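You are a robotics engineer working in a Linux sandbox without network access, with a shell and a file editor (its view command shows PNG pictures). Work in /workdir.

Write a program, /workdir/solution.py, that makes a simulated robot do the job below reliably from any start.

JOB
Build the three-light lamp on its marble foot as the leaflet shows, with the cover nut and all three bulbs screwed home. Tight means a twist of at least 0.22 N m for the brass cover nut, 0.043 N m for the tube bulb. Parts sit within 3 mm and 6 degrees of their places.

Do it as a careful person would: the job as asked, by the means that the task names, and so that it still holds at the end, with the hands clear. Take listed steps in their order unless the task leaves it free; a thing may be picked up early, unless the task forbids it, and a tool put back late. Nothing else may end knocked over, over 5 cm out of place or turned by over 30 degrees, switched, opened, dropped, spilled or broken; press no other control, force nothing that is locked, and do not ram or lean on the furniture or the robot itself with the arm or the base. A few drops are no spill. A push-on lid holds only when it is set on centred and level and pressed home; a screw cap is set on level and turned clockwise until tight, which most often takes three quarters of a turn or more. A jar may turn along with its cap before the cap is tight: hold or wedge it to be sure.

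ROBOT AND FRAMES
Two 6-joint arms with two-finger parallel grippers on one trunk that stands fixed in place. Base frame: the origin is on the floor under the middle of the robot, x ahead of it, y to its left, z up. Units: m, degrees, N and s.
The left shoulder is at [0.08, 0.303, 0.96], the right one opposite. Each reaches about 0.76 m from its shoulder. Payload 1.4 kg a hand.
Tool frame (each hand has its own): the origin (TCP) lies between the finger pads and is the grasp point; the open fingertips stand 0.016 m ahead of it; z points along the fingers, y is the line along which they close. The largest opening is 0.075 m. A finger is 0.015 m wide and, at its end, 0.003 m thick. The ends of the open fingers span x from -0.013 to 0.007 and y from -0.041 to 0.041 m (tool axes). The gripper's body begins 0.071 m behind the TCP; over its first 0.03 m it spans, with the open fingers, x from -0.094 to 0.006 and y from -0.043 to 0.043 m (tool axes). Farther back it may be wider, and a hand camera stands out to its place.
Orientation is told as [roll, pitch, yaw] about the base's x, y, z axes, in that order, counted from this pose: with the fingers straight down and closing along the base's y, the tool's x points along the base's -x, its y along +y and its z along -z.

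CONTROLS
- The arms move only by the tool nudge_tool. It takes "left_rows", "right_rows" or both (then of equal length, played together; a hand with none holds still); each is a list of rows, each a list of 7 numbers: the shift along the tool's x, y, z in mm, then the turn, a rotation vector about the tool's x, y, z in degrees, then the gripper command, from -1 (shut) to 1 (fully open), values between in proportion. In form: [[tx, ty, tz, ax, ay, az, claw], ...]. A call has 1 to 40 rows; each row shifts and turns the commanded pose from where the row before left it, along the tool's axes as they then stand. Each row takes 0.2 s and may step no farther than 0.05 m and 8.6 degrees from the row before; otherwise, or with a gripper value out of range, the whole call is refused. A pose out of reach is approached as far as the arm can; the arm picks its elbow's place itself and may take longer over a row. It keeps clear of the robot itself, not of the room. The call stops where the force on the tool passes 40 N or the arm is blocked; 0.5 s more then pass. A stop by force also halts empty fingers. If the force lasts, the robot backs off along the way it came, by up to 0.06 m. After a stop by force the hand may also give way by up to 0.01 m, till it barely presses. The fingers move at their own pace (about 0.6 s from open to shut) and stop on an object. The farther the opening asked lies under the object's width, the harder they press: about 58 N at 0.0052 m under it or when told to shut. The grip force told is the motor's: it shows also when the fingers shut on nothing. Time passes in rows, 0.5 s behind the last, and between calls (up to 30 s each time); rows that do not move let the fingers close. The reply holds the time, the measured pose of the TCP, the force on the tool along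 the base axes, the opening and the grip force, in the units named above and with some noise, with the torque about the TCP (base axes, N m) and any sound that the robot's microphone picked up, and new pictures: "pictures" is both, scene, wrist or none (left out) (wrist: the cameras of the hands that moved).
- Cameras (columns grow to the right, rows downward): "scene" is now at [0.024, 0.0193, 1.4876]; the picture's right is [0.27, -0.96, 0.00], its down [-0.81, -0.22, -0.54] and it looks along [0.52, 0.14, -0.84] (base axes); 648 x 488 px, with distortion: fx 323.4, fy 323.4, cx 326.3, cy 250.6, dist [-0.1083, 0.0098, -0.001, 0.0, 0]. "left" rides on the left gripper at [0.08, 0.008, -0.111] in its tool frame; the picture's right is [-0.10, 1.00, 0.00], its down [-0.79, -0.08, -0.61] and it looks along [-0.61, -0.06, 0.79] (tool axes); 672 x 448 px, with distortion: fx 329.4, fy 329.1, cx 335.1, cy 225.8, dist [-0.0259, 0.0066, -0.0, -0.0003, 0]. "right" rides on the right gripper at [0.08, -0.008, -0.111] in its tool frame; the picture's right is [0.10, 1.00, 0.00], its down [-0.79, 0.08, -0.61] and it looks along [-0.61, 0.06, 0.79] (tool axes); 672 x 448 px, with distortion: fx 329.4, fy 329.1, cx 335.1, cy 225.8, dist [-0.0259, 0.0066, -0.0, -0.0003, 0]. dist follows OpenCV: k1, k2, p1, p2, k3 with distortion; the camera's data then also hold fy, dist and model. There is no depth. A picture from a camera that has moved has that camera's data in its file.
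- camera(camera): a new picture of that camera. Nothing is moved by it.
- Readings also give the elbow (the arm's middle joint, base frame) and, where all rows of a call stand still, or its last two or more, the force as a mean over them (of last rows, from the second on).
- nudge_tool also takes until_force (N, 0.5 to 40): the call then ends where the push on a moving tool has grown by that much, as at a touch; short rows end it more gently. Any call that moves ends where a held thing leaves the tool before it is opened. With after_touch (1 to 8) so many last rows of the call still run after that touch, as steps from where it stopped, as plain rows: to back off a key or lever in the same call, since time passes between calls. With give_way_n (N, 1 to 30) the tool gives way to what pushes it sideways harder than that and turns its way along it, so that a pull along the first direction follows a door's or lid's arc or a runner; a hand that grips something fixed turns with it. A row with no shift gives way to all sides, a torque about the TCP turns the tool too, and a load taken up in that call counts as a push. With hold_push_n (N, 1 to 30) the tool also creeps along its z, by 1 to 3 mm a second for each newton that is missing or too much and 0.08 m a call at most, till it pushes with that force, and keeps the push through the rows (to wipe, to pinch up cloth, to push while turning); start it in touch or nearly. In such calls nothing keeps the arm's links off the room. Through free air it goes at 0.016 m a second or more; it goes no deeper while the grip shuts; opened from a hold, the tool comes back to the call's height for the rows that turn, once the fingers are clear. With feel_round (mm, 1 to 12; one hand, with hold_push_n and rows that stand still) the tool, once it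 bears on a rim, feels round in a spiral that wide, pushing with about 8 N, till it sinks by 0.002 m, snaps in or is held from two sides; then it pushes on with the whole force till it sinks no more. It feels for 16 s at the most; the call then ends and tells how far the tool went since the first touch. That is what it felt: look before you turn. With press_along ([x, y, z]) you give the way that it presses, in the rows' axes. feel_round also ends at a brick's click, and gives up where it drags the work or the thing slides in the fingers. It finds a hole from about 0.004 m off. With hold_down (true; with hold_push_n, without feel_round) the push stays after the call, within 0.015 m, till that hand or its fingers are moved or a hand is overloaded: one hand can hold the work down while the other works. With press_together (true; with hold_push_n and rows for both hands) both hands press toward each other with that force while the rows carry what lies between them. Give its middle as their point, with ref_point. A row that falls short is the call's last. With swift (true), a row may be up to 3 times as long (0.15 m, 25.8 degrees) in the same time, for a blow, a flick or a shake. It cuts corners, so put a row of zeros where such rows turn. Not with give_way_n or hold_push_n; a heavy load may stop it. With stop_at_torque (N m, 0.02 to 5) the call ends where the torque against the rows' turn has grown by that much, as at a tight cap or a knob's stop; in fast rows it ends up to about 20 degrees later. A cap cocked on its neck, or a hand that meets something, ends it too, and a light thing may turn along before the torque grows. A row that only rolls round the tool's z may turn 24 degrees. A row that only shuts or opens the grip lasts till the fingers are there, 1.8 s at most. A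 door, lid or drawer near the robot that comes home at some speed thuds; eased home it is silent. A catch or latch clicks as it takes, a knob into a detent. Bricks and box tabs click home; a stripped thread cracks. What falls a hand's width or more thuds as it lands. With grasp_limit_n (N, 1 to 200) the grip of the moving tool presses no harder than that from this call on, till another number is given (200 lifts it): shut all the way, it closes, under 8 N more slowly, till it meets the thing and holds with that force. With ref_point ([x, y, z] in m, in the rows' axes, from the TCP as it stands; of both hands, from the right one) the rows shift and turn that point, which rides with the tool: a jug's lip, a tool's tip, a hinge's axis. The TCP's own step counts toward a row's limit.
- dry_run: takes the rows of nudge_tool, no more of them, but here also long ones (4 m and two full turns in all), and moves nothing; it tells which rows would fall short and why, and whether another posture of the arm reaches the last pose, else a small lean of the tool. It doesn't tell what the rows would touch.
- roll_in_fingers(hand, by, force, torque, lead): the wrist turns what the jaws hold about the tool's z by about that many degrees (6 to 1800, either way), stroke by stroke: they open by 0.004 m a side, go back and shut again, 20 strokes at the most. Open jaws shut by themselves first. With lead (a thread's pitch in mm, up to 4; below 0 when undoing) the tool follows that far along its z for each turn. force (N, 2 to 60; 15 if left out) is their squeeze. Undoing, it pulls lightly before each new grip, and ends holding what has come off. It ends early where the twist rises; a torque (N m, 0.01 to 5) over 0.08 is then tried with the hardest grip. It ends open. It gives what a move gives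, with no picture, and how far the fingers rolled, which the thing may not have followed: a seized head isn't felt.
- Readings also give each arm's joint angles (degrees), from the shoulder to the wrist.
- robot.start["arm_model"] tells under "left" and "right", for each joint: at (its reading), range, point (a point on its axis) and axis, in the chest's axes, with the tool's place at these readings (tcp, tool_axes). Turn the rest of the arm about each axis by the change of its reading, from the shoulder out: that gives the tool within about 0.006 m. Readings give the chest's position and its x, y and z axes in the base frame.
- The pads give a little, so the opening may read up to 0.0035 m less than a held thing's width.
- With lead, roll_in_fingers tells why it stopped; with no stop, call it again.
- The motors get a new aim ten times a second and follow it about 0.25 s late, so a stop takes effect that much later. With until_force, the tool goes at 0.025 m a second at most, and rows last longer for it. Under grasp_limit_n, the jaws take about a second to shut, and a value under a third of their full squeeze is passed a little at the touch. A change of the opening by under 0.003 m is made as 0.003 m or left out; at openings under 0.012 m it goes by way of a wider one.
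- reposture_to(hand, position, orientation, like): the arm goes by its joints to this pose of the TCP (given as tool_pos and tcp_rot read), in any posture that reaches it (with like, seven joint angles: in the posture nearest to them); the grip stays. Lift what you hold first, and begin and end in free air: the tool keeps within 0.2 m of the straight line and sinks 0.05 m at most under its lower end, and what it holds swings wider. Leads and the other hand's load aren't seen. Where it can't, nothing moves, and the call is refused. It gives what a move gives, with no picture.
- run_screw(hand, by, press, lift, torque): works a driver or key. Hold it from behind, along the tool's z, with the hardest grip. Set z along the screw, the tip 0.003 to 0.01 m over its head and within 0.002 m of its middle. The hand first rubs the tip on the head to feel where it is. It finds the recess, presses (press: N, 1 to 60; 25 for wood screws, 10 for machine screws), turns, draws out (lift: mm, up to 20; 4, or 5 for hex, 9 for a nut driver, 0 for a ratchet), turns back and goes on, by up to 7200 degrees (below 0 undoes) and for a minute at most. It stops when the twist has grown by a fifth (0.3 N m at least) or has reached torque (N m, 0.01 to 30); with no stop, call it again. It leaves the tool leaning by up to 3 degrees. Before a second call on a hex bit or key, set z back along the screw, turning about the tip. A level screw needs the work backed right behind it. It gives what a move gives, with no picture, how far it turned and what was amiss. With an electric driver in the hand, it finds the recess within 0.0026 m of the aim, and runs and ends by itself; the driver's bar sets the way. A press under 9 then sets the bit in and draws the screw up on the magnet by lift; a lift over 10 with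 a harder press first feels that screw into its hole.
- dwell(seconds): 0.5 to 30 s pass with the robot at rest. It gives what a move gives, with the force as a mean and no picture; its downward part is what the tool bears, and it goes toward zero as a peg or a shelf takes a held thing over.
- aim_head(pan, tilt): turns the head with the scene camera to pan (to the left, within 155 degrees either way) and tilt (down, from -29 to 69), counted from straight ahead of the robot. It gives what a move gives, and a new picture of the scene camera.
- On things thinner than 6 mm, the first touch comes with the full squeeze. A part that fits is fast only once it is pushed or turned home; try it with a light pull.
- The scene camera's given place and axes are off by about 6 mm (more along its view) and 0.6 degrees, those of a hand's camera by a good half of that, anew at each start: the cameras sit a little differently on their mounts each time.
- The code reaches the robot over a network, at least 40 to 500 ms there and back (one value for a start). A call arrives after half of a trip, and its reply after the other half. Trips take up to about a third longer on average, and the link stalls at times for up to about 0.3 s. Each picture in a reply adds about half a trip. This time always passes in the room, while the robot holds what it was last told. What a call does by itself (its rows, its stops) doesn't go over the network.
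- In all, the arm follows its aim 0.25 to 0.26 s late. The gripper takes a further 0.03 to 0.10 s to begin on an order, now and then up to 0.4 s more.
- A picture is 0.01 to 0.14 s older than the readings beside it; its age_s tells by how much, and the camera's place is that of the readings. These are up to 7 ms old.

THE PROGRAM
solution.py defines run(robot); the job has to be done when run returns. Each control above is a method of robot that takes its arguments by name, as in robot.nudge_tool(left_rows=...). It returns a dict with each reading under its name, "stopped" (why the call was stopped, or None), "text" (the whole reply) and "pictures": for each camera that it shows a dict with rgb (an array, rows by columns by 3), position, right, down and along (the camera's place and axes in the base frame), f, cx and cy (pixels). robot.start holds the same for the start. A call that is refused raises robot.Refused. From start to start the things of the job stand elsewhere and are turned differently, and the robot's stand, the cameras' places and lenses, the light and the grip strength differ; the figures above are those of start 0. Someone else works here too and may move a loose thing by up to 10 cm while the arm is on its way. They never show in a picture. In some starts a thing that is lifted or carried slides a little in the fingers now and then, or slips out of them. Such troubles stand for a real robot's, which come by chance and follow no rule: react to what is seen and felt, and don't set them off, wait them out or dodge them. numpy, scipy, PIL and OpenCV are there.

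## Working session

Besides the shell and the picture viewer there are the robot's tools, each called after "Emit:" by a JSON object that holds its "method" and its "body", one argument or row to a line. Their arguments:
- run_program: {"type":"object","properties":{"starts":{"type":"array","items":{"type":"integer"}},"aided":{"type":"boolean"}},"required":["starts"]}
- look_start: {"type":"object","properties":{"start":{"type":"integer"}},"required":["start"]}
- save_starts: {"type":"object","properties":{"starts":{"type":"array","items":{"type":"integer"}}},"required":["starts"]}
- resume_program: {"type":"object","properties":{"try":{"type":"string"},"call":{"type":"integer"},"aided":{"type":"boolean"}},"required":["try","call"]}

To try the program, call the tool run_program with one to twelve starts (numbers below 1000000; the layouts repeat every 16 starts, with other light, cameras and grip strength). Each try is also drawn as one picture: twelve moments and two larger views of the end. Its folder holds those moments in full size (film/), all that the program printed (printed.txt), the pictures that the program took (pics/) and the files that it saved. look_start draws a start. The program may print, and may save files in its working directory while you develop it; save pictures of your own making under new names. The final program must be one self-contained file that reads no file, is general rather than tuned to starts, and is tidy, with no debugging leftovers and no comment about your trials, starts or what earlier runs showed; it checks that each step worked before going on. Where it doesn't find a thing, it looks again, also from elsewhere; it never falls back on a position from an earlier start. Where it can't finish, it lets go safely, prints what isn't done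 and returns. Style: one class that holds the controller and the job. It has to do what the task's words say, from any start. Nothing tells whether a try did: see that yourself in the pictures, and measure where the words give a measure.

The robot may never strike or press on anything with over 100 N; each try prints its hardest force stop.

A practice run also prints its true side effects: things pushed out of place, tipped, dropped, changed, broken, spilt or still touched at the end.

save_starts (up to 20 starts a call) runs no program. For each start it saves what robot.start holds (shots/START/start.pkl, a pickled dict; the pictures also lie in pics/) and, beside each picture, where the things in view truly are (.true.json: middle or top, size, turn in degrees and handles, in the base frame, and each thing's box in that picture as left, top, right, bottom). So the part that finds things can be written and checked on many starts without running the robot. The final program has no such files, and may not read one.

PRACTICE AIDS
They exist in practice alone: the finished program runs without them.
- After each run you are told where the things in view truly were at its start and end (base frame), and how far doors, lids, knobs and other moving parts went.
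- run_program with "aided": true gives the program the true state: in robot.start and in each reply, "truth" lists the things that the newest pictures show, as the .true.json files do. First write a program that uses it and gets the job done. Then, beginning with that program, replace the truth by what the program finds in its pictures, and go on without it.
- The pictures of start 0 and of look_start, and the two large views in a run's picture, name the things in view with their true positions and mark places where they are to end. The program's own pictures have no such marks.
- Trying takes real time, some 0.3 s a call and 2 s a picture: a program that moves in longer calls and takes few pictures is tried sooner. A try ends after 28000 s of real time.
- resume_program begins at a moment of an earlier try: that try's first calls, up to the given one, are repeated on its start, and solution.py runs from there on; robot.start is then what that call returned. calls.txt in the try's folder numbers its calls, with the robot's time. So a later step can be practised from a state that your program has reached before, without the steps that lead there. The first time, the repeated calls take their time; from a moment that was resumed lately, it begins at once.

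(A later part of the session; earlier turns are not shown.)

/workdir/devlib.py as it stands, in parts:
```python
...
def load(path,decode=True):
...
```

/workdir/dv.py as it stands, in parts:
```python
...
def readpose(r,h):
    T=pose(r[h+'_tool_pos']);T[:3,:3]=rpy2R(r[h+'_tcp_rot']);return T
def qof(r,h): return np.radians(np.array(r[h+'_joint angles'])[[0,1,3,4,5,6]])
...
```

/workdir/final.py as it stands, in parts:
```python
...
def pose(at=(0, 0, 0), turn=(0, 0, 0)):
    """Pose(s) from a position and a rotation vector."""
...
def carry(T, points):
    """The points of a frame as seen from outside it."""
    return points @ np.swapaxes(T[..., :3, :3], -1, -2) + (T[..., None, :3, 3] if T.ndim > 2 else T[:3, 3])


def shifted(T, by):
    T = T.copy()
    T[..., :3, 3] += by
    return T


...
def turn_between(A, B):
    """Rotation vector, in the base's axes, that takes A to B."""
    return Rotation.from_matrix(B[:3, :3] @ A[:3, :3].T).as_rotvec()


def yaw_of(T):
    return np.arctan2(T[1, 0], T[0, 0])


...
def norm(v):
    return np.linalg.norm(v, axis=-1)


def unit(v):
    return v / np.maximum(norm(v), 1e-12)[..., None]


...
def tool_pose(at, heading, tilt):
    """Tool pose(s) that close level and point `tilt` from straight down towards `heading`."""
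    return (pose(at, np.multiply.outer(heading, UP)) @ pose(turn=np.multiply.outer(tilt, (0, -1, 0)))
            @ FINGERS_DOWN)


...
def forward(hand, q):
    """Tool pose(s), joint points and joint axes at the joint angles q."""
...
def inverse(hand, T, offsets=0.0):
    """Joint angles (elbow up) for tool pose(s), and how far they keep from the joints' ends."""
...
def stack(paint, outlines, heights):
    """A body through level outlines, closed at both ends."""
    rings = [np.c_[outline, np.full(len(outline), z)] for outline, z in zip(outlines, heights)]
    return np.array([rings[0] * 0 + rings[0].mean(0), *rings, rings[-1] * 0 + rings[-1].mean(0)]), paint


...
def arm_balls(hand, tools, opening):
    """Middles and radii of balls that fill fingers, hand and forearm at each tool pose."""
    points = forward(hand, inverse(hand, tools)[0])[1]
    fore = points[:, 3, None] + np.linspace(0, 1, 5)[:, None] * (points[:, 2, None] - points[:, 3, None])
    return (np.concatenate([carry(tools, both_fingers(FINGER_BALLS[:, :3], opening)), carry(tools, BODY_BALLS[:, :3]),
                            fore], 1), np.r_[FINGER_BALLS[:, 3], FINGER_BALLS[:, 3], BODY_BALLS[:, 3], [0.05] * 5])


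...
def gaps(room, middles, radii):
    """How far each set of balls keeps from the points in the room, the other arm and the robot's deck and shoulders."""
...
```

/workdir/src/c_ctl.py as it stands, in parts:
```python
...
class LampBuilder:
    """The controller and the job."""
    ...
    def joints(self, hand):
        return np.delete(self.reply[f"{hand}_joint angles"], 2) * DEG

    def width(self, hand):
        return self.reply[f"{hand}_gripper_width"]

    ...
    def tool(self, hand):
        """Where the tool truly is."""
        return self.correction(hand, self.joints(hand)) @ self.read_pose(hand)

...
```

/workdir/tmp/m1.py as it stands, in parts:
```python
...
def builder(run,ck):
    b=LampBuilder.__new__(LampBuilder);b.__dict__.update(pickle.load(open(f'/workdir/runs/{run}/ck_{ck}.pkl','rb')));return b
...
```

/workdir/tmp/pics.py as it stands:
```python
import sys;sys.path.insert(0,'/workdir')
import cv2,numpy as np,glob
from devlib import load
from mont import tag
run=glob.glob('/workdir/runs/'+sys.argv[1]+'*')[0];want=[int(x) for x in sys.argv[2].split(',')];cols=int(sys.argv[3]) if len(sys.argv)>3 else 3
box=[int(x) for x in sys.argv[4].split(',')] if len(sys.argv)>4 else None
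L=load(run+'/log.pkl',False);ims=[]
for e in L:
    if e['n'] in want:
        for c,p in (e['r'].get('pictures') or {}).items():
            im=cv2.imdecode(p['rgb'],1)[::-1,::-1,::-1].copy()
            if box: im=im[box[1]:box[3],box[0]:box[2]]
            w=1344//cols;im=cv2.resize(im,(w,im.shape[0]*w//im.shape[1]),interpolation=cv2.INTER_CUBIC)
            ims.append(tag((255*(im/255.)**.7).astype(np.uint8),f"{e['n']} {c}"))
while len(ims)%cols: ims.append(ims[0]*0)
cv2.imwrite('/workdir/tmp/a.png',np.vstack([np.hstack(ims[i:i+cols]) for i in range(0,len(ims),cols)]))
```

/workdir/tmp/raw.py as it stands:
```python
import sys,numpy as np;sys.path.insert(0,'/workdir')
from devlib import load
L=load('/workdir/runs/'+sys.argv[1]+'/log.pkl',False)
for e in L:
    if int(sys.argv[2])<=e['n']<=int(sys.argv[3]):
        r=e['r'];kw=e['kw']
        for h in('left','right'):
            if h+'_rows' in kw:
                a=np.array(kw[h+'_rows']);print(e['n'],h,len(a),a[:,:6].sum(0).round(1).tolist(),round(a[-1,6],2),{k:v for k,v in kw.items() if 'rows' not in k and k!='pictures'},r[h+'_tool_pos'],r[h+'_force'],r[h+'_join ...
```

```bash
cd /workdir && cat tmp/m1.py; cat > tmp/g1.py <<'E'
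import sys;sys.path.insert(0,'/workdir')
from dv import *
def state(run,n):
    last={}
    for e in load('/workdir/runs/'+run+'/log.pkl',False):
        last={**last,**e['r']}
        if e['n']==n: return last
def pairs(r):
    B={h:arm_balls(h,readpose(r,h)[None],r[h+'_gripper_width']) for h in HANDS}
    (a,ra),(b,rb)=B['left'],B['right'];d=norm(a[0][:,None]-b[0])-ra[:,None]-rb
    nf=2*len(FINGER_BALLS)
    for k in np.argsort(d.ravel())[:4]:
        i,j=np.unravel_index(k,d.shape);print(i-nf,j-nf,round(d[i,j]*1000,1),a[0][i],b[0][j],ra[i],rb[j])
    for h in HANDS:
        T,P,A=forward(h,qof(r,h));print(h,T[:3,3],P[2:5].round(3).tolist())
for run,n in [('029_start0',87),('028_start1',660),('029_start0',199)]:
    print(run,n);pairs(state(run,n))
E
OMP_NUM_THREADS=1 python tmp/g1.py; grep -h "!!" runs/029_*/dev.txt | cut -c1-220; ./lg 029_start0 78 80 all; python - <<'E'
import cv2,glob
f=sorted(glob.glob('/workdir/runs/030_start0/film/*'));print(f)
E
```

```text
import sys;sys.path.insert(0,'/workdir')
from dv import *
def builder(run,ck):
    b=LampBuilder.__new__(LampBuilder);b.__dict__.update(pickle.load(open(f'/workdir/runs/{run}/ck_{ck}.pkl','rb')));return b
def viewof(b,L,n,h):
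    b.reply=L[n];return b.view(h)
if __name__=='__main__':
    b=builder('013_start1',18);L=merged('runs/013_start1');ims=[]
    for n,h in ((42,'left'),(41,'right')):
        v=viewof(b,L,n,h);F=b.base(STEM).T
        f=search([v],SHAPES['foot'],F,freedom(F[:3,3],np.eye(3)*2*MM))
        print((f.T-F)[:3,3]*1000)
        c=project(v,carry(f.T,np.array([0,0,.022])))[0];s=-12;A=np.c_[np.eye(2)*s,250-s*c]
        im=cv2.warpAffine(v.rgb[:,:,::-1].copy(),A,(500,500),flags=cv2.INTER_CUBIC)
        for z in (18,21,24,27):
            a=np.arange(24)*15*DEG
            for p in project(v,carry(f.T,np.c_[3.6*np.cos(a),3.6*np.sin(a),0*a+z]*MM))[0]@A[:,:2].T+A[:,2]: cv2.circle(im,(int(p[0]),int(p[1])),1,{18:(0,0,255),21:(0,255,0),24:(255,0,0),27:(0,0,0)}[z],-1)
        ims.append(im)
    montage(ims,2)
029_start0 87
-19 -34 36.8 [ 0.37 -0.05  0.94] [ 0.41 -0.09  0.93] 0.014 0.004
-19 -31 37.0 [ 0.37 -0.05  0.94] [ 0.41 -0.09  0.94] 0.014 0.0055
-20 -28 38.0 [ 0.36 -0.06  0.95] [ 0.4  -0.1   0.96] 0.014 0.008
-20 -31 38.6 [ 0.36 -0.06  0.95] [ 0.41 -0.09  0.94] 0.014 0.0055
left [ 0.33 -0.03  0.88] [[0.18, 0.175, 1.175], [0.351, -0.004, 1.127], [0.352, -0.004, 1.053]]
right [ 0.45 -0.09  0.93] [[0.228, -0.252, 1.174], [0.469, -0.183, 1.141], [0.47, -0.182, 1.067]]
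028_start1 660
-4 11 40.0 [ 0.29 -0.06  1.18] [ 0.23 -0.14  1.16] 0.014 0.05
-3 11 47.7 [ 0.28 -0.04  1.17] [ 0.23 -0.14  1.16] 0.014 0.05
-7 11 49.0 [ 0.28 -0.04  1.16] [ 0.23 -0.14  1.16] 0.011 0.05
-17 1 49.1 [ 0.28 -0.02  1.09] [ 0.27 -0.07  1.03] 0.003 0.026000000000000002
left [ 0.32 -0.    1.1 ] [[0.133, 0.22, 1.209], [0.279, 0.058, 1.335], [0.302, 0.034, 1.269]]
right [ 0.26 -0.11  0.92] [[0.054, -0.306, 1.222], [0.234, -0.141, 1.159], [0.253, -0.124, 1.09]]
029_start0 199
-35 1 66.8 [0.15 0.09 1.1 ] [0.24 0.09 1.05] 0.003 0.026000000000000002
-36 1 67.6 [0.16 0.09 1.1 ] [0.24 0.09 1.05] 0.003 0.026000000000000002
-4 12 73.2 [0.1  0.02 1.19] [ 0.22 -0.04  1.19] 0.014 0.05
-36 7 73.5 [0.16 0.09 1.1 ] [0.27 0.03 1.11] 0.003 0.046
left [0.13 0.06 1.11] [[0.074, 0.363, 1.21], [0.021, 0.131, 1.293], [0.016, 0.109, 1.223]]
right [0.27 0.06 0.94] [[0.121, -0.201, 1.206], [0.252, 0.012, 1.179], [0.265, 0.034, 1.109]]
199   !! ["left hand out of reach, approached as far as the arm can: row 17 (row 17: the arm would meet the robot's body; short by 0.018 m and 3.0 degrees)"]
95   !! ['stopped in row 4 (left hand): the held thing left the tool; the commanded pose is now the measured one']
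242   !! ['stopped in row 16 (left hand): the torque grew by the amount asked; the commanded pose is now the measured one']
246   !! ['stopped in row 3 (left hand): the torque grew by the amount asked; the commanded pose is now the measured one']
96   !! ['heard: thud']
102   !! ['left hand out of reach, approached as far as the arm can: row 12 (row 12: the arm would meet the other arm; short by 0.007 m and 6.0 degrees)']
234   !! ['stopped in row 15 (left hand): the torque grew by the amount asked; the commanded pose is now the measured one']
238   !! ['stopped in row 3 (left hand): the torque grew by the amount asked; the commanded pose is now the measured one']
421   !! ['stopped in row 3 (left hand): the torque grew by the amount asked; the commanded pose is now the measured one']
425   !! ['stopped in row 3 (left hand): the torque grew by the amount asked; the commanded pose is now the measured one']
448   !! ["right hand out of reach, approached as far as the arm can: row 17 (row 17: the arm would meet the robot's body; short by 0.009 m and 1.0 degrees)"]
467   !! ['left hand out of reach, approached as far as the arm can: row 4 (row 4: joint 4 at its end (1 is at the shoulder); short by 0.016 m and 0.0 degrees)']
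510   !! ['stopped in row 18 (left hand): the torque grew by the amount asked; the commanded pose is now the measured one']
514   !! ['stopped in row 3 (left hand): the torque grew by the amount asked; the commanded pose is now the measured one']
529   !! ['the right forearm leant on something, up to 5 N']
530   !! ['the right forearm leant on something, up to 4 N']
601   !! ['stopped in row 8 (right hand): the torque grew by the amount asked; the commanded pose is now the measured one']
605   !! ['stopped in row 5 (right hand): the torque grew by the amount asked; the commanded pose is now the measured one']
141   !! ['heard: thud']
276   !! ['stopped in row 12 (left hand): the torque grew by the amount asked; the commanded pose is now the measured one']
280   !! ['stopped in row 3 (left hand): the torque grew by the amount asked; the commanded pose is now the measured one']
383   !! ['left hand out of reach, approached as far as the arm can: row 11 (row 11: the arm would meet the other arm; short by 0.009 m and 3.0 degrees)']
483   !! ['stopped in row 10 (left hand): the torque grew by the amount asked; the commanded pose is now the measured one']
487   !! ['stopped in row 3 (left hand): the torque grew by the amount asked; the commanded pose is now the measured one']
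570   !! ['stopped in row 3 (right hand): the torque grew by the amount asked; the commanded pose is now the measured one']
574   !! ['stopped in row 3 (right hand): the torque grew by the amount asked; the commanded pose is now the measured one']
583   !! ['right hand out of reach, approached as far as the arm can: row 4 (row 4: joint 4 at its end (1 is at the shoulder); short by 0.016 m and 0.0 degrees)']
238   !! ['stopped in row 15 (left hand): the torque grew by the amount asked; the commanded pose is now the measured one']
242   !! ['stopped in row 3 (left hand): the torque grew by the amount asked; the commanded pose is now the measured one']
304   !! ['left hand out of reach, approached as far as the arm can: row 7 (row 7: the arm would meet the other arm; short by 0.006 m and 0.0 degrees)']
305   !! ['left hand out of reach, approached as far as the arm can: row 2 (row 2: the arm would meet the other arm; short by 0.005 m and 0.0 degrees)']
306   !! ['left hand out of reach, approached as far as the arm can: row 1 (row 1: the arm would meet the other arm; short by 0.003 m and 0.0 degrees)']
442   !! ['stopped in row 10 (left hand): the torque grew by the amount asked; the commanded pose is now the measured one']
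446   !! ['stopped in row 3 (left hand): the torque grew by the amount asked; the commanded pose is now the measured one']
517   !! ['stopped in row 9 (right hand): the torque grew by the amount asked; the commanded pose is now the measured one']
521   !! ['stopped in row 3 (right hand): the torque grew by the amount asked; the commanded pose is now the measured one']
583   !! ['stopped in row 3 (left hand): the torque grew by the amount asked; the commanded pose is now the measured one']
587   !! ['stopped in row 3 (left hand): the torque grew by the amount asked; the commanded pose is now the measured one']
78   fit held hub l 0.74 1256 [-0.9  0.6  0.4  0.3 -0.3 -0.1 -0. ]
78 hold moved hub [-2.1  0.3  0.9] [ 0.4 -0.8  0. ]
78 ===== mount hub 3 clock 226.2 real 263 cpu 31
79 view right 1.65 [127.8  16.6  26.2]
['/workdir/runs/030_start0/film/00_0s.png', '/workdir/runs/030_start0/film/01_15s.png', '/workdir/runs/030_start0/film/02_41s.png', '/workdir/runs/030_start0/film/03_71s.png', '/workdir/runs/030_start0/film/04_90s.png', '/workdir/runs/030_start0/film/05_106s.png', '/workdir/runs/030_start0/film/06_127s.png', '/workdir/runs/030_start0/film/07_143s.png', '/workdir/runs/030_start0/film/08_173s.png', '/workdir/runs/030_start0/film/09_197s.png', '/workdir/runs/030_start0/film/10_236s.png', '/workdir/runs/030_start0/film/11_249s.png']
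```

```bash
cd /workdir && cat > tmp/probe_gen.py <<'E'
import sys;sys.path.insert(0,'/workdir')
from dv import *
rng=np.random.default_rng(1)
def rnd(h,n):
    at=rng.uniform((.22,-.2,.85),(.5,.2,1.12),(n,3))
    T=tool_pose(at,rng.uniform(-150,40,n)*DEG*SIDE[h],rng.uniform(0,100,n)*DEG)@pose(turn=np.outer(rng.normal(0,20*DEG,n),UP))
    return T[inverse(h,T)[1]>8*DEG]
def gap(L,R,w=(.075,.075)):
    (a,ra),(b,rb)=arm_balls('left',L,w[0]),arm_balls('right',R,w[1])
    return (norm(a[:,:,None]-b[:,None])-ra[:,None]-rb).min((1,2))
L,R=rnd('left',30000),rnd('right',30000);n=min(len(L),len(R));L,R=L[:n],R[:n]
g=np.concatenate([gap(L[k:k+1000],R[k:k+1000]) for k in range(0,n,1000)]);k=(g<0)&(g>-.012);L,R=L[k],R[k]
out=[]
room=Record(tree=cKDTree([[9,9,9]]),balls=[])
for l,r in zip(L,R):
    d=unit(rng.normal(size=(40,3))+(0,1,0))*.1;L0=shifted(np.repeat(l[None],40,0),d);g=gap(L0,np.repeat(r[None],40,0));g[inverse('left',L0)[1]<6*DEG]=0
    j=g.argmax()
    if g[j]>.065 and min(gaps(room,*arm_balls('left',np.array([l,L0[j]]),.075)).min(),gaps(room,*arm_balls('right',r[None],.075))[0])>.03: out.append((L0[j],l,r))
    if len(out)>=700: break
print(len(out));pickle.dump(out,open('/workdir/tmp/probes.pkl','wb'))
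E
OMP_NUM_THREADS=1 python tmp/probe_gen.py; cat > solution.py <<'E'
import sys,pickle
sys.path.insert(0,'/workdir')
from devrun import *
def run(robot):
    b=LampBuilder(robot);P=pickle.load(open('/workdir/tmp/probes.pkl','rb'));out=[]
    def row(A,B,c):
        s=inv(A)@B;return np.r_[s[:3,3]/MM,turn_between(np.eye(4),s)/DEG,c].round(3).tolist()
    for k,(L0,L1,R) in enumerate(P):
        c=[1,1,-.4][k%3]
        try: t=robot.dry_run(left_rows=[row(L0,L0,c),row(b.aim['left'],L0,c),row(L0,L1,c)],right_rows=[row(b.aim['right'],R,c),row(R,R,c),row(R,R,c)])['text']
        except robot.Refused as e: t='refused '+str(e)
        out.append(t)
    pickle.dump(out,open('probe_out.pkl','wb'));print(out[:3])
E
```

```text
466
```

Emit:
{"method": "resume_program", "body": {
  "try": "029_start0",
  "call": 0
}}

```text
refused: call: 1 to 207 in that try
```

Emit:
{"method": "resume_program", "body": {
  "try": "029_start0",
  "call": 1
}}

```text
start 0: the program ran to its end; ended at 75 s after 466 calls; force stops 0; side effects: none; picture: runs/031_start0/film.png
truly, at the start (base frame, m): marble lamp foot middle [0.459, 0.216, 0.799], turned 2.0 degrees; turned red column middle [0.319, -0.221, 0.769], turned 145.0 degrees; brass arm hub middle [0.356, 0.088, 0.751], turned 32.0 degrees; black lamp arm middle [0.411, -0.098, 0.78], turned -129.0 degrees; brass drip cup middle [0.338, 0.5, 0.745], turned -7.0 degrees; cream candle sleeve middle [0.291, 0.326, 0.765], turned -117.0 degrees; indigo candle shade middle [0.32, 0.6, 0.775], turned -90.0 degrees; black lamp arm middle [0.506, 0.033, 0.78], turned -4.0 degrees; brass drip cup middle [0.379, 0.349, 0.745], turned 33.0 degrees; cream candle sleeve middle [0.317, 0.73, 0.765], turned -89.0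 degrees; indigo candle shade middle [0.472, 0.597, 0.775], turned -110.0 degrees; black lamp arm middle [0.239, 0.117, 0.78], turned -114.0 degrees; brass drip cup middle [0.497, 0.362, 0.745], turned -64.0 degrees; cream candle sleeve middle [0.328, 0.245, 0.765], turned 114.0 degrees; indigo candle shade middle [0.476, 0.466, 0.775], turned -92.0 degrees; brass cover nut middle [0.304, -0.052, 0.761], turned 99.0 degrees
truly, at the end (base frame, m): marble lamp foot middle [0.459, 0.216, 0.799], turned 2.0 degrees; turned red column middle [0.319, -0.221, 0.769], turned 145.0 degrees; brass arm hub middle [0.356, 0.088, 0.751], turned 32.0 degrees; black lamp arm middle [0.411, -0.098, 0.78], turned -129.0 degrees; brass drip cup middle [0.338, 0.5, 0.745], turned -7.0 degrees; cream candle sleeve middle [0.291, 0.326, 0.765], turned -117.0 degrees; indigo candle shade middle [0.32, 0.6, 0.775], turned -90.0 degrees; black lamp arm middle [0.506, 0.033, 0.78], turned -4.0 degrees; brass drip cup middle [0.379, 0.349, 0.745], turned 33.0 degrees; cream candle sleeve middle [0.317, 0.73, 0.765], turned -89.0 degrees; indigo candle shade middle [0.472, 0.597, 0.775], turned -110.0 degrees; black lamp arm middle [0.239, 0.117, 0.78], turned -114.0 degrees; brass drip cup middle [0.497, 0.362, 0.745], turned -64.0 degrees; cream candle sleeve middle [0.328, 0.245, 0.765], turned 114.0 degrees; indigo candle shade middle [0.476, 0.466, 0.775], turned -92.0 degrees; brass cover nut middle [0.304, -0.052, 0.761], turned 99.0 degrees
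['every row is in reach', 'every row is in reach', 'left hand would fall short: row 3 (row 3: the arm would meet the other arm; short by 0.063 m and 0.0 degrees; another posture of the arm reaches the last pose)']
```

```bash
cd /workdir && cat > tmp/probe_fit.py <<'E'
import sys,re;sys.path.insert(0,'/workdir')
from dv import *
P=pickle.load(open('tmp/probes.pkl','rb'));O=pickle.load(open('runs/031_start0/probe_out.pkl','rb'))
nf=2*len(FINGER_BALLS)
def grp(i): return 'fin' if i<nf else 'palm' if i<nf+6 else 'motor' if i<nf+8 else 'cam' if i<nf+11 else 'fore'
rows=[];free=[]
for k,((L0,L1,R),t) in enumerate(zip(P,O)):
    w=([1,1,-.4][k%3]+1)*.0375
    m=re.fullmatch(r'left hand would fall short: row 3 \(row 3: the arm would meet the other arm; short by ([\d.]+) m and 0.\d degrees[^:]*',t)
    if m or t=='every row is in reach':
        L=shifted(L1,float(m[1])*unit((L0-L1)[:3,3])) if m else L1
        (a,ra),(b,rb)=arm_balls('left',L[None],w),arm_balls('right',R[None],w);d=norm(a[0][:,None]-b[0])-ra[:,None]-rb
        i,j=np.unravel_index(d.argmin(),d.shape);(rows if m else free).append((tuple(sorted((grp(i),grp(j)))),d.min()*1000,w,L,R,float(m[1]) if m else 0))
print(len(rows),len(free))
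for g in sorted({r[0] for r in rows+free}):
    print(g,np.sort([r[1] for r in rows if r[0]==g]).round().astype(int).tolist(),'| free',np.sort([r[1] for r in free if r[0]==g]).round().astype(int).tolist()[:8])
pickle.dump((rows,free),open('tmp/probe_rows.pkl','wb'))
print(Counter(re.sub(r'[\d.]+','#',t)[:90] for t in O).most_common(6))
E
OMP_NUM_THREADS=1 python tmp/probe_fit.py
```

```text
157 299
('cam', 'cam') [8, 13] | free [-7]
('cam', 'fin') [22, 28] | free [-26, -25, -24, -22, -21, -18, -15, -11]
('cam', 'fore') [28, 45] | free [-9, -4, -4, -3, -3, -1, -1]
('cam', 'motor') [-1, 35, 35, 37, 40] | free [-10, -9, -1, 19]
('cam', 'palm') [-2, 15, 61] | free [-9, -6, -6, -4, -4, -3, -1, 2]
('fin', 'fin') [-10, -9, 2, 4, 10, 47, 49, 51] | free [-19, -12, -12, -12, -11, -11, -11, -11]
('fin', 'fore') [-7, -2, 0, 0, 0, 0, 1, 1, 2, 3, 3, 3, 3, 4, 4, 5, 5, 5, 6, 6, 8, 8, 11, 11, 11, 15, 15, 16, 17, 17, 19, 20, 22, 24, 26, 26, 35, 36, 39, 49] | free [-7, -3, -3, -2, 11, 12]
('fin', 'motor') [-5, -5, -3, 1, 4, 4, 5, 6, 8, 8, 9, 9, 10, 12, 13, 15, 17, 19, 19, 19, 22, 22, 38, 38, 39, 42, 46, 47, 47, 53, 53, 54, 55, 56, 56, 66, 70] | free [-13, -10, -9, -6, -3, -3, -2, -2]
('fin', 'palm') [-3, 0, 2, 3, 3, 6, 8, 10, 10, 11, 14, 17, 19, 19, 22, 23, 25, 30, 31, 33, 35, 38, 42, 42, 44, 49, 51, 51, 52, 70] | free [-20, -13, -13, -12, -12, -12, -11, -11]
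('fore', 'fore') [21] | free [-2]
('fore', 'motor') [8, 44, 49, 49] | free []
('fore', 'palm') [-4, 0, 4, 7, 13, 36, 38, 41, 46, 55, 62] | free [-9, -4, -3, -2, 4]
('motor', 'motor') [47] | free []
('motor', 'palm') [16, 24, 25, 27, 29, 36, 46, 65] | free [-5, 0, 11]
('palm', 'palm') [19, 22, 43] | free [-5, -2, 20, 21, 21, 25, 32]
[('every row is in reach', 299), ('left hand would fall short: row # (row #: the arm would meet the other arm; short by # m a', 157), ('left hand would fall short: row #, # (row #: joint # at its end (# is at the shoulder); sh', 6), ('left hand would fall short: row # (row #: joint # at its end (# is at the shoulder); short', 2), ('left hand would fall short: row #, # (row #: the arm would meet the other arm; short by # ', 2)]
```

```bash
cd /workdir && python - <<'E'
import pickle,collections
import numpy as np
rows,free=pickle.load(open('tmp/probe_rows.pkl','rb'))
print(sorted(collections.Counter(r[5] for r in rows).items()))
print(collections.Counter(r[2] for r in rows),collections.Counter(r[2] for r in free))
E
```

```text
[(0.003, 2), (0.004, 2), (0.005, 5), (0.006, 9), (0.007, 4), (0.008, 4), (0.009, 1), (0.01, 3), (0.011, 8), (0.012, 5), (0.013, 2), (0.014, 6), (0.015, 3), (0.016, 2), (0.017, 1), (0.018, 2), (0.019, 4), (0.02, 1), (0.021, 2), (0.022, 4), (0.023, 5), (0.024, 1), (0.025, 3), (0.026, 2), (0.027, 2), (0.028, 3), (0.029, 2), (0.03, 3), (0.031, 2), (0.032, 1), (0.033, 3), (0.034, 2), (0.037, 3), (0.038, 1), (0.039, 3), (0.04, 1), (0.041, 3), (0.042, 2), (0.043, 1), (0.044, 4), (0.046, 4), (0.047, 2), (0.048, 1), (0.049, 2), (0.05, 1), (0.053, 3), (0.055, 2), (0.057, 1), (0.058, 1), (0.059, 1), (0.06, 1), (0.061, 3), (0.062, 3), (0.063, 2), (0.064, 2), (0.067, 3), (0.068, 1), (0.069, 2), (0.07, 2), (0.072, 1), (0.075, 1), (0.079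, 1)]
Counter({0.075: 106, 0.0225: 51}) Counter({0.075: 197, 0.0225: 102})
```

```bash
cd /workdir && sed -i "s/^rows=\[\];free=\[\]/rows=[];free=[];r1=load('runs\/029_start0\/log.pkl',False)[1]['r'];RC=readpose(r1,'right')/; s/^    w=(\[1,1,-.4\]\[k%3\]+1)\*.0375/    w=([1,1,-.4][k%3]+1)*.0375;R=RC/; s/arm_balls('right',R\[None\],w)/arm_balls('right',R[None],.075)/" tmp/probe_fit.py && OMP_NUM_THREADS=1 python tmp/probe_fit.py
```

```text
157 299
('cam', 'fin') [-4, 79, 86, 137, 151] | free [-28, -21, -12, -8, -7, -6, 6, 6]
('cam', 'motor') [-38, -18, 205] | free [-41, -33, -15, 30, 61]
('cam', 'palm') [-42, -12, 45] | free [-29, -27, -16, 18, 66]
('fin', 'fin') [-23, -17, 11, 18, 25, 26, 41, 68, 74, 91, 94, 96, 107, 108, 109, 109, 109, 136, 138, 141, 151, 151, 152, 183, 188, 225] | free [-15, -14, -10, -9, 0, 9, 15, 15]
('fin', 'fore') [-42, -13, -8, 65, 71, 80, 99] | free [-49, -46, -34, -33, -20, -17, -12, -11]
('fin', 'motor') [-51, -47, -45, -42, -41, -40, -40, -35, -34, -34, -29, -26, -25, -24, -18, -10, -9, -1, 2, 4, 4, 19, 27, 35, 36, 45, 56, 73, 89, 92, 100, 110, 113, 141, 149, 155, 187] | free [-49, -45, -45, -39, -38, -35, -33, -32]
('fin', 'palm') [-27, -25, -25, -19, -10, 1, 3, 5, 15, 15, 16, 17, 27, 31, 31, 31, 36, 53, 58, 62, 64, 64, 66, 73, 75, 83, 89, 95, 97, 114, 128, 130, 185, 191, 219] | free [-35, -33, -32, -27, -27, -25, -24, -24]
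('fore', 'fore') [-43] | free [-53, -45, 5]
('fore', 'motor') [-76, -69, -53, -51, 69] | free [-64, -55, -36]
('fore', 'palm') [-57, -57, -51, -30, -9, 28, 40, 61, 103] | free [-58, -52, -33, -10, 19, 23, 43, 44]
('motor', 'motor') [] | free [-56, -54, -48, -42, -38, -23, 0, 14]
('motor', 'palm') [-59, -58, -56, -53, -51, -49, -45, -38, -33, -30, -30, -22, -18, -8, -4, 7, 8, 20, 84] | free [-64, -64, -60, -55, -54, -52, -50, -47]
('palm', 'palm') [-42, -30, -18, 32, 33, 92, 168] | free [-43, -41, -40, -40, -37, -30, -25, -23]
[('every row is in reach', 299), ('left hand would fall short: row # (row #: the arm would meet the other arm; short by # m a', 157), ('left hand would fall short: row #, # (row #: joint # at its end (# is at the shoulder); sh', 6), ('left hand would fall short: row # (row #: joint # at its end (# is at the shoulder); short', 2), ('left hand would fall short: row #, # (row #: the arm would meet the other arm; short by # ', 2)]
```

```bash
cd /workdir && sed -i "s/;R=RC$//; s/arm_balls('right',R\[None\],.075)/arm_balls('right',R[None],w)/" tmp/probe_fit.py && OMP_NUM_THREADS=1 python tmp/probe_fit.py >/dev/null; cat > tmp/probe_opt.py <<'E'
import sys,re;sys.path.insert(0,'/workdir')
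from dv import *
from scipy.optimize import least_squares
rows,free=pickle.load(open('tmp/probe_rows.pkl','rb'));A=rows+free
L=np.array([r[3] for r in A]);R=np.array([r[4] for r in A]);W=np.array([r[2] for r in A]);hit=np.arange(len(A))<len(rows)
PL,PR=(forward(h,inverse(h,T)[0])[1] for h,T in(('left',L),('right',R)))
s=np.linspace(0,1,7)
def balls(T,P,p):
    seg=lambda a,b:a[:,None]+s[:,None]*(b-a)[:,None]
    tl=lambda x,y,z:(T@np.stack(np.broadcast_arrays(x+0*W,y,z,1),-1)[...,None])[:,:3,0]
    c=[(seg(P[:,2],P[:,3]),p[0]),(seg(P[:,3],P[:,4]),p[1]),(seg(tl(p[2],0,p[3]),tl(p[4],0,p[5])),p[6]),(seg(tl(p[7],-p[8],p[9]),tl(p[7],p[8],p[9])),p[10]),
       *[(seg(tl(p[11],k*(p[12]+p[18]*W/2),p[13]),tl(p[14],k*(p[15]+p[18]*W/2),p[16])),p[17]) for k in(1,-1)]]
    return np.concatenate([a for a,_ in c],1),np.repeat([r for _,r in c],len(s))
def gap(p,arg=False):
    (a,ra),(b,rb)=balls(L,PL,p),balls(R,PR,p);d=(norm(a[:,:,None]-b[:,None])-ra[:,None]-rb).reshape(len(a),-1)
    return (d.min(1),np.array(np.unravel_index(d.argmin(1),(len(ra),)*2)).T//len(s)) if arg else d.min(1)
def res(p):
    g=gap(p);return np.r_[np.where(hit,g,np.minimum(g,0))*1000,(p-p0)*np.r_[[20]*18,1]]
p0=np.array([.05,.05,-.044,-.166,-.044,-.09,.045,-.044,.04,-.08,.03,-.035,.012,-.06,0,.003,.005,.012,1])
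rng=np.random.default_rng(0);best=None
for t in range(5):
    f=least_squares(res,p0+(t>0)*rng.normal(0,.012,len(p0)),loss='soft_l1',f_scale=3,max_nfev=40,x_scale=np.r_[[.01]*18,.3],diff_step=1e-3)
    g=gap(f.x)*1000;print(round(f.cost),(f.x*1000).round(),np.percentile(g[hit],[5,25,50,75,95]).round(1),np.percentile(g[~hit],[1,5,25]).round(1),flush=True)
    if best is None or f.cost<best.cost: best=f
g,pr=gap(best.x,1)
for k in sorted({tuple(sorted(x)) for x in pr[hit]}): print(k,np.sort([a*1000 for a,x in zip(g[hit],pr[hit]) if tuple(sorted(x))==k]).round().astype(int).tolist())
E
time OMP_NUM_THREADS=1 python tmp/probe_opt.py
```

```text
5100 [  44.   53. -111. -169.  -34. -176.   34.  -77.   75.  -68.    8.   10.   42.   13.   72.   48.  -15.    3.  -71.] [-18.3  -1.7   3.2  14.   27. ] [-25.3  -9.6   1.3]
4504 [  43.   53. -123. -154.   59. -101.   21.  -71.   88.  -87.    5.  -94.   56.  -66.   45.   61.   11.    6. -490.] [-13.7  -1.7   4.   12.6  25.5] [-21.7  -7.4  -0.1]
6802 [  57.   68.  -66. -155.  -20.  -85.   59.  -23.   47.  -84.    5.  -10.   96.  -48.   29.   53.   20.  -17. -324.] [-14.2  -2.7   7.7  20.4  40.7] [-18.1  -7.2   2. ]
5511 [  52.   60.  -95. -177.   -1. -120.   46.  -61.   57.  -69.   16.   70.   56.  -21.   12.   41.   19.   -7. -221.] [-14.1  -2.5   4.1  13.5  31.2] [-20.  -13.4   1.2]
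6026 [   54.    70.   -57.  -153.   -29.   -52.     3.  -107.    59.   -39.   -31.   -41.   -21.   -50.    38.    93.    -4.     5. -1461.] [-16.9  -3.6   4.5  14.5  36.5] [-27.8  -9.3   2.8]
(np.int64(0), np.int64(2)) [-16, -13, -7, 6, 21]
(np.int64(0), np.int64(3)) [-13, 0, 0, 1, 2]
(np.int64(0), np.int64(4)) [-5, 3, 43]
(np.int64(0), np.int64(5)) [-18, -10, 2, 13, 19, 25]
(np.int64(1), np.int64(1)) [-5, 27]
(np.int64(1), np.int64(2)) [-19, -3, -2, 0, 3, 3, 4, 5, 6, 7, 10, 11]
(np.int64(1), np.int64(3)) [-21, -14, -12, -6, -5, 4, 4, 7, 11, 14, 14, 19, 20, 20, 41, 56]
(np.int64(1), np.int64(4)) [-12, -10, -6, -6, -5, -5, -5, -4, -2, 1, 1, 2, 2, 3, 4, 5, 5, 7, 7, 13, 14, 14, 14, 15, 20]
(np.int64(1), np.int64(5)) [-24, -18, -14, -7, -5, -5, -3, -2, -1, -1, 0, 4, 5, 8, 8, 8, 10, 10, 11, 13, 13, 14, 16, 16, 16]
(np.int64(2), np.int64(2)) [21, 27]
(np.int64(2), np.int64(3)) [-4, 0, 1, 6, 7, 13, 28]
(np.int64(2), np.int64(4)) [-16, -7, -3, -1, -1, 1, 1, 3, 4, 4, 6, 13, 25]
(np.int64(2), np.int64(5)) [-4, -4, -3, 0, 6, 7, 10, 10, 12, 15]
(np.int64(3), np.int64(4)) [-2, -1, 2, 4, 32, 33]
(np.int64(3), np.int64(5)) [-1, 0, 6, 6, 7, 7, 7, 12, 12, 13, 15, 16, 16, 24]
(np.int64(4), np.int64(5)) [3, 3, 10, 17]
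(np.int64(5), np.int64(5)) [-1, 12]
real	1m20.296s
user	1m10.537s
sys	0m9.715s
```

```bash
cd /workdir && cat > tmp/probe_opt.py <<'E'
import sys,re;sys.path.insert(0,'/workdir')
from dv import *
rows,free=pickle.load(open('tmp/probe_rows.pkl','rb'));A=rows+free
L=np.array([r[3] for r in A]);R=np.array([r[4] for r in A]);W=np.array([r[2] for r in A]);hit=np.arange(len(A))<len(rows)
PL,PR=(forward(h,inverse(h,T)[0])[1] for h,T in(('left',L),('right',R)))
s=np.linspace(0,1,15)
seg=lambda a,b:a[:,None]+s[:,None]*(b-a)[:,None]
def D(a,b): return norm(a[:,:,None]-b[:,None]).min((1,2))
tl=lambda T,x,y,z:(T@np.array([x,y,z,1.]))[:,:3]
def show(name,d):
    print(name,np.percentile(d[hit],[0,5,25,50,75,95,100]).round(3)*1000,'free',np.percentile(d[~hit],[0,1,5,25]).round(3)*1000)
for name,(x,z) in {'tcp':(0,0),'-30':(-.008,-.03),'-50':(-.013,-.05),'axis0':(-.044,0),'axis-50':(-.044,-.05),'axis-80':(-.044,-.08)}.items():
    a,b=(np.concatenate([seg(P[:,2],P[:,3]),seg(P[:,3],P[:,4]),seg(P[:,4],tl(T,x,0,z))],1) for T,P in((L,PL),(R,PR)))
    show(name,D(a,b))
E
OMP_NUM_THREADS=1 python tmp/probe_opt.py
```

```text
tcp [ 37.  69.  94. 121. 138. 163. 211.] free [20. 29. 48. 77.]
-30 [ 66.  89. 108. 128. 144. 164. 213.] free [52. 56. 72. 97.]
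-50 [ 85. 102. 120. 133. 148. 169. 215.] free [ 76.  79.  91. 112.]
axis0 [ 33.  49.  84. 114. 141. 164. 232.] free [ 9. 18. 33. 62.]
axis-50 [ 65.  87. 110. 130. 152. 180. 233.] free [41. 60. 74. 97.]
axis-80 [ 91. 106. 123. 140. 163. 194. 235.] free [ 89.  91.  97. 121.]
```

```bash
cd /workdir && cat > tmp/probe_opt.py <<'E'
import sys,re;sys.path.insert(0,'/workdir')
from dv import *
rows,free=pickle.load(open('tmp/probe_rows.pkl','rb'));A=rows+free
L=np.array([r[3] for r in A]);R=np.array([r[4] for r in A]);W=np.array([r[2] for r in A]);hit=np.arange(len(A))<len(rows);G=np.array([r[1] for r in A])
grid=np.mgrid[-.18:.15:.012,-.144:.15:.012,-.26:.05:.012].reshape(3,-1).T.astype('f4')
nf=2*len(FINGER_BALLS);keep=np.r_[nf:nf+8,nf+11:nf+16]
for use in ('body','all'):
  D=np.zeros((len(A),len(grid)),'f4')
  for k in range(len(A)):
    d=[]
    for T,h,O in((L[k],'right',R[k]),(R[k],'left',L[k])):
        b,r=arm_balls(h,O[None],W[k]);b=carry(inv(T),b[0]).astype('f4');kk=keep if use=='body' else np.r_[keep,9:nf//2,nf//2+9:nf]
        d.append((np.sqrt(np.maximum((grid**2).sum(1)[:,None]-2*grid@b[kk].T+(b[kk]**2).sum(1),0))-r[kk].astype('f4')).min(1))
    D[k]=np.minimum(*d)
  m=np.sort(D,0)[2];todo=hit.copy()
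  for it in range(7):
    sc=(D[todo]<m+.006).sum(0)*(m>-.005);j=sc.argmax();print(use,(grid[j]*1000).round(),round(m[j]*1000),sc[j],G[todo&(D[:,j]<m[j]+.006)].round().astype(int).tolist());todo&=~(D[:,j]<m[j]+.006)
  print('left',todo.sum())
E
OMP_NUM_THREADS=1 python tmp/probe_opt.py
```

```text
body [   0.   36. -176.] 29 10 [8, 28, 27, 21, 24, 8, 10, 4, -1, -2]
body [ 72.  36. -20.] 1 9 [15, 17, 6, 2, 4, 8, 13, 22, 6]
body [-132.  -36. -152.] -1 7 [41, 25, 47, 16, 7, 10, 25]
body [108. 120.  -8.] 0 7 [40, 35, 70, 0, 22, 52, 55]
body [120. -72.   4.] -1 7 [11, 55, 66, 17, 47, 37, 45]
body [-108.   96. -212.] -5 6 [22, 38, 49, -5, 1, 49]
body [ -72.   48. -248.] 20 6 [22, 0, 29, 1, 2, 3]
left 105
all [-144.  -24. -176.] -3 10 [41, 15, 28, 17, 11, 21, -2, -3, 4, -2]
all [-108.   60. -224.] 15 9 [19, 36, 8, 29, 38, -5, 2, 49, 46]
all [ 144. -132.  -20.] 2 9 [11, 53, 17, 8, 8, 2, 37, 61, 56]
all [ -36.   48. -152.] 14 8 [6, 16, 10, 1, 5, 19, -5, 3]
all [108. 120.   4.] -4 8 [54, 70, 0, 22, 52, 22, 6, 4]
all [-132.   12. -152.] -1 7 [14, 25, 12, 19, 19, 3, 19]
all [ -48.  -84. -176.] -4 7 [22, 17, 15, 19, 2, 5, 9]
left 99
```

```bash
cd /workdir && ./lg 029_start5 440 472 | cut -c1-150 | grep -v " lamp "; ./lg 029_start5 516 575 | cut -c1-150| grep -v " lamp "; python tmp/raw.py 029_start5 526 533 | cut -c1-250
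```

```text
442 gripped bulb left 15.0 [-2.4 -0.1  1. ] -1.4 15.2
446 ===== bulb 1 clock 1274.0 real 1577 cpu 74
446 leg bulb direct left 0.01
446 ===== mount bulb 1 clock 1274.0 real 1577 cpu 74
448   !! ["right hand out of reach, approached as far as the arm can: row 17 (row 17: the arm would meet the robot's body; short by 0.009 m and 1.0 de
448 SETBACK the right hand was stopped on its way
448 ===== bulb 1 clock 1283.4 real 1587 cpu 75
448 leg bulb direct left 0.01
448 ===== mount bulb 1 clock 1283.4 real 1588 cpu 75
453 sight left [-0.6 -1.3 -2.2] [2.2 0.2 1.2] [0.2 0.8 1.1]
453 sight right [-2.1 -1.3 -1.4] [-0.2  0.2 -1.1] [1.7 0.4 0.4]
453 miss [ 4.3 -2.  22.1]
457 sight left [-1.6 -2.6 -0.2] [ 1.4 -0.   0.8] [0.2 0.8 1.1]
457 sight right [-3.6 -2.8  0.7] [-1.  -0.2  0.2] [1.7 0.4 0.4]
457 miss [-0.5  0.2 17.6]
459 entered [ 0.1 -0.8 -6.8] [1.1, -0.8, -0.8]
460 lowered [ 0.  -0.3  5.2] [1.0, -0.1, 4.4]
463 seated [ 1.  -1.4  7.6] 0.0 0.81 194
463 seated [1.7 1.6 6.4] 0.0 0.77 189
463 ===== bulb 1 clock 1308.4 real 1629 cpu 76
463 strokes left 6.66 22.0 15
465 seated [-0.1  2.2  9.1] 0.0 0.83 215
465 SETBACK the bulb isn't down on its seat
467   !! ['left hand out of reach, approached as far as the arm can: row 4 (row 4: joint 4 at its end (1 is at the shoulder); short by 0.016 m and 0.0
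468 ===== bulb 1 clock 1326.2 real 1641 cpu 77
468 leg bulb direct left 1.07
469 rests bulb [1.7 4.1 0.2]
471 rests bulb [-0.7  0.4  0.3]
516 seated [-0.  -0.9 -0.9] 0.0 0.78 243
518 ===== bulb 2 clock 1462.7 real 1907 cpu 81
518 leg bulb table right 9.55
520 rests bulb [-1.5  0.6  3.1]
523 rests bulb [ 0.4 -0.7  0.3]
525 gripped bulb right 75.0 [-0.  -1.2  0.3] -1.1 12.9
529   !! ['the right forearm leant on something, up to 5 N']
529 set down [ 4.2 11.5  5.2] [ 2.2 -1.4  0.5] [-0.4, 0.3, 1.3]
530   !! ['the right forearm leant on something, up to 4 N']
531 rests bulb [2.4 4.2 0.1]
531 SETBACK the bulb isn't where it was
537 ===== bulb 2 clock 1510.1 real 1988 cpu 82
540 found [('bulb', 0.73, 90)] {}
540 ===== bulb 2 clock 1527.2 real 2002 cpu 84
540 leg bulb air right 6.21
542 rests bulb [-1.   0.7  2.1]
544 rests bulb [ 0.1  0.2 -0.2]
546 gripped bulb right -75.0 [ 0.4  0.9 -2. ] -1.2 13.7
554 gripped bulb left 37.0 [ 0.3 -0.8 -0.8] -1.1 14.2
558 ===== bulb 2 clock 1580.9 real 2053 cpu 86
558 leg bulb direct left 0.24
558 ===== mount bulb 2 clock 1580.9 real 2053 cpu 86
563 sight left [ 1.2 -1.4 -1.4] [-0.3 -0.1 -0.4] [0.8 0.8 0.7]
563 sight right [ 3.4 -0.9 -2.6] [-2.1 -2.2  0.4] [1.2 1.3 0.5]
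563 miss [ 0.2  3.4 19.8]
566 entered [-0.6  0.2 -6.4] [0.5, 2.3, 0.4]
567 lowered [-0.6 -0.6  5.3] [-0.3, 2.4, 3.2]
570 seated [-0.4 -1.   6.4] 0.0 0.63 211
570 seated [ 1.4 -0.7  5.8] 0.0 0.8 189
570 ===== bulb 2 clock 1606.3 real 2092 cpu 87
570 strokes right 7.66 22.0 11
572 seated [0.6 0.3 6.5] 0.0 0.74 198
575 seated [ 0.3 -0.1  5.7] 0.0 0.68 280
526 right 7 [18.5, -0.9, -62.3, -0.0, -0.0, -0.0] -1.0 {} [0.2671, -0.1097, 0.8268] [-0.5, -0.4, -0.8] [28.4, 27.4, 0.0, 112.5, 51.5, 77.5, 50.5] 0.0229  
527 right 32 [15.2, -120.0, 29.6, 7.3, 5.4, -165.3] -1.0 {} [0.3048, -0.1291, 0.8007] [0.1, -1.5, 0.1] [50.3, 20.3, 0.0, 128.9, 30.8, 102.5, -89.8] 0.0229  
528 right 12 [-6.4, -0.5, 26.1, 0.0, 1.0, -0.1] -1.0 {} [0.3058, -0.1268, 0.773] [-0.3, 0.7, -0.8] [50.9, 25.7, 0.0, 130.4, 23.7, 103.5, -89.7] 0.0229  
529 right 7 [-4.4, -0.0, 17.5, -0.0, 0.0, -0.0] -1.0 {} [0.3101, -0.1174, 0.7621] [-0.4, 0.3, 1.3] [51.5, 28.0, 0.0, 130.5, 19.1, 103.6, -89.3] 0.0229  
530 right 1 [0.0, 0.0, 0.0, 0.0, 0.0, 0.0] 0.17 {'grasp_limit_n': 200} [0.3105, -0.1176, 0.7624] [0.0, 0.0, 0.4] [51.5, 28.0, 0.0, 130.5, 19.1, 103.7, -89.4] 0.0437  
531 right 5 [-1.1, 1.2, -65.0, -0.1, 0.0, -0.0] 0.17 {} [0.2913, -0.1192, 0.8162] [1.1, -0.7, -0.4] [54.2, 18.1, 0.0, 127.9, 35.0, 103.7, -86.1] 0.0437  
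532 left 1 [0.0, 0.0, 0.0, 0.0, 0.0, 0.0] 0.65 {'grasp_limit_n': 200} [0.2615, 0.3507, 0.9808] [-0.7, 1.1, 0.5] [-12.5, -15.8, 0.0, 117.1, 66.8, 89.1, -11.1] 0.0618  
533 left 5 [-1.6, 1.9, -64.9, -0.0, 0.0, 0.0] 0.65 {} [0.2491, 0.351, 1.0428] [-0.8, 0.0, -1.1] [-13.2, -16.1, 0.0, 103.0, 81.1, 89.1, -11.7] 0.0618  
```

```bash
cd /workdir && cat > tmp/g2.py <<'E'
import sys;sys.path.insert(0,'/workdir');sys.path.insert(0,'/workdir/tmp')
from m1 import *
def state(run,n):
    last={}
    for e in load('/workdir/runs/'+run+'/log.pkl',False):
        last={**last,**e['r']}
        if e['n']==n: return last
if __name__=='__main__':
  run,ck,n,h=sys.argv[1],int(sys.argv[2]),int(sys.argv[3]),sys.argv[4]
  b=builder(run,ck);b.reply=state(run,n);T=b.tool(h);print(T.round(3),forward(h,b.joints(h))[1].round(3),b.site[:3,3],yaw_of(b.site)/DEG,b.errors[h][:6]/DEG)
  m,r=arm_balls(h,T[None],b.width(h));m=m[0];nf=2*len(FINGER_BALLS)
  deck=norm(np.maximum(np.abs(m-(-0.2,0,0.83))-(0.36,0.42,0.063),0))-r;print('deck',deck.min(),deck.argmin()-nf)
  for p in b.parts:
    d=cKDTree(carry(p.T,SHAPES[p.kind].skin)).query(m)[0]-r
    if d.min()<.04: print(p.kind,p.stack,p.T[:3,3],round(d.min()*1000),d.argmin()-nf)
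E
OMP_NUM_THREADS=1 python tmp/g2.py 029_start5 518 529 right; ls runs/029_start5/film; python tmp/pics.py 029_start5 527,531 2
```

```text
[[ 0.78 -0.58  0.24  0.31]
 [-0.57 -0.82 -0.11 -0.11]
 [ 0.26 -0.05 -0.96  0.76]
 [ 0.    0.    0.    1.  ]] [[ 0.06 -0.3   0.96]
 [ 0.07 -0.28  0.96]
 [ 0.15 -0.19  1.19]
 [ 0.24 -0.07  0.99]
 [ 0.24 -0.07  0.91]
 [ 0.24 -0.07  0.91]] [0.35 0.07 0.74] 9.903309668793245 [ 1.65  0.24 -0.   -1.    1.2  -2.39]
deck 0.03013123213460086 1
bulb None [ 0.23 -0.09  0.75] -1 -31
sleeve 2 [ 0.31 -0.02  0.86] 20 4
arm 2 [ 0.31 -0.02  0.83] 16 4
cup 2 [ 0.31 -0.02  0.86] 10 4
00_0s.png
01_51s.png
02_137s.png
03_195s.png
04_318s.png
05_444s.png
06_684s.png
07_938s.png
08_1157s.png
09_1351s.png
10_1665s.png
11_1929s.png
```

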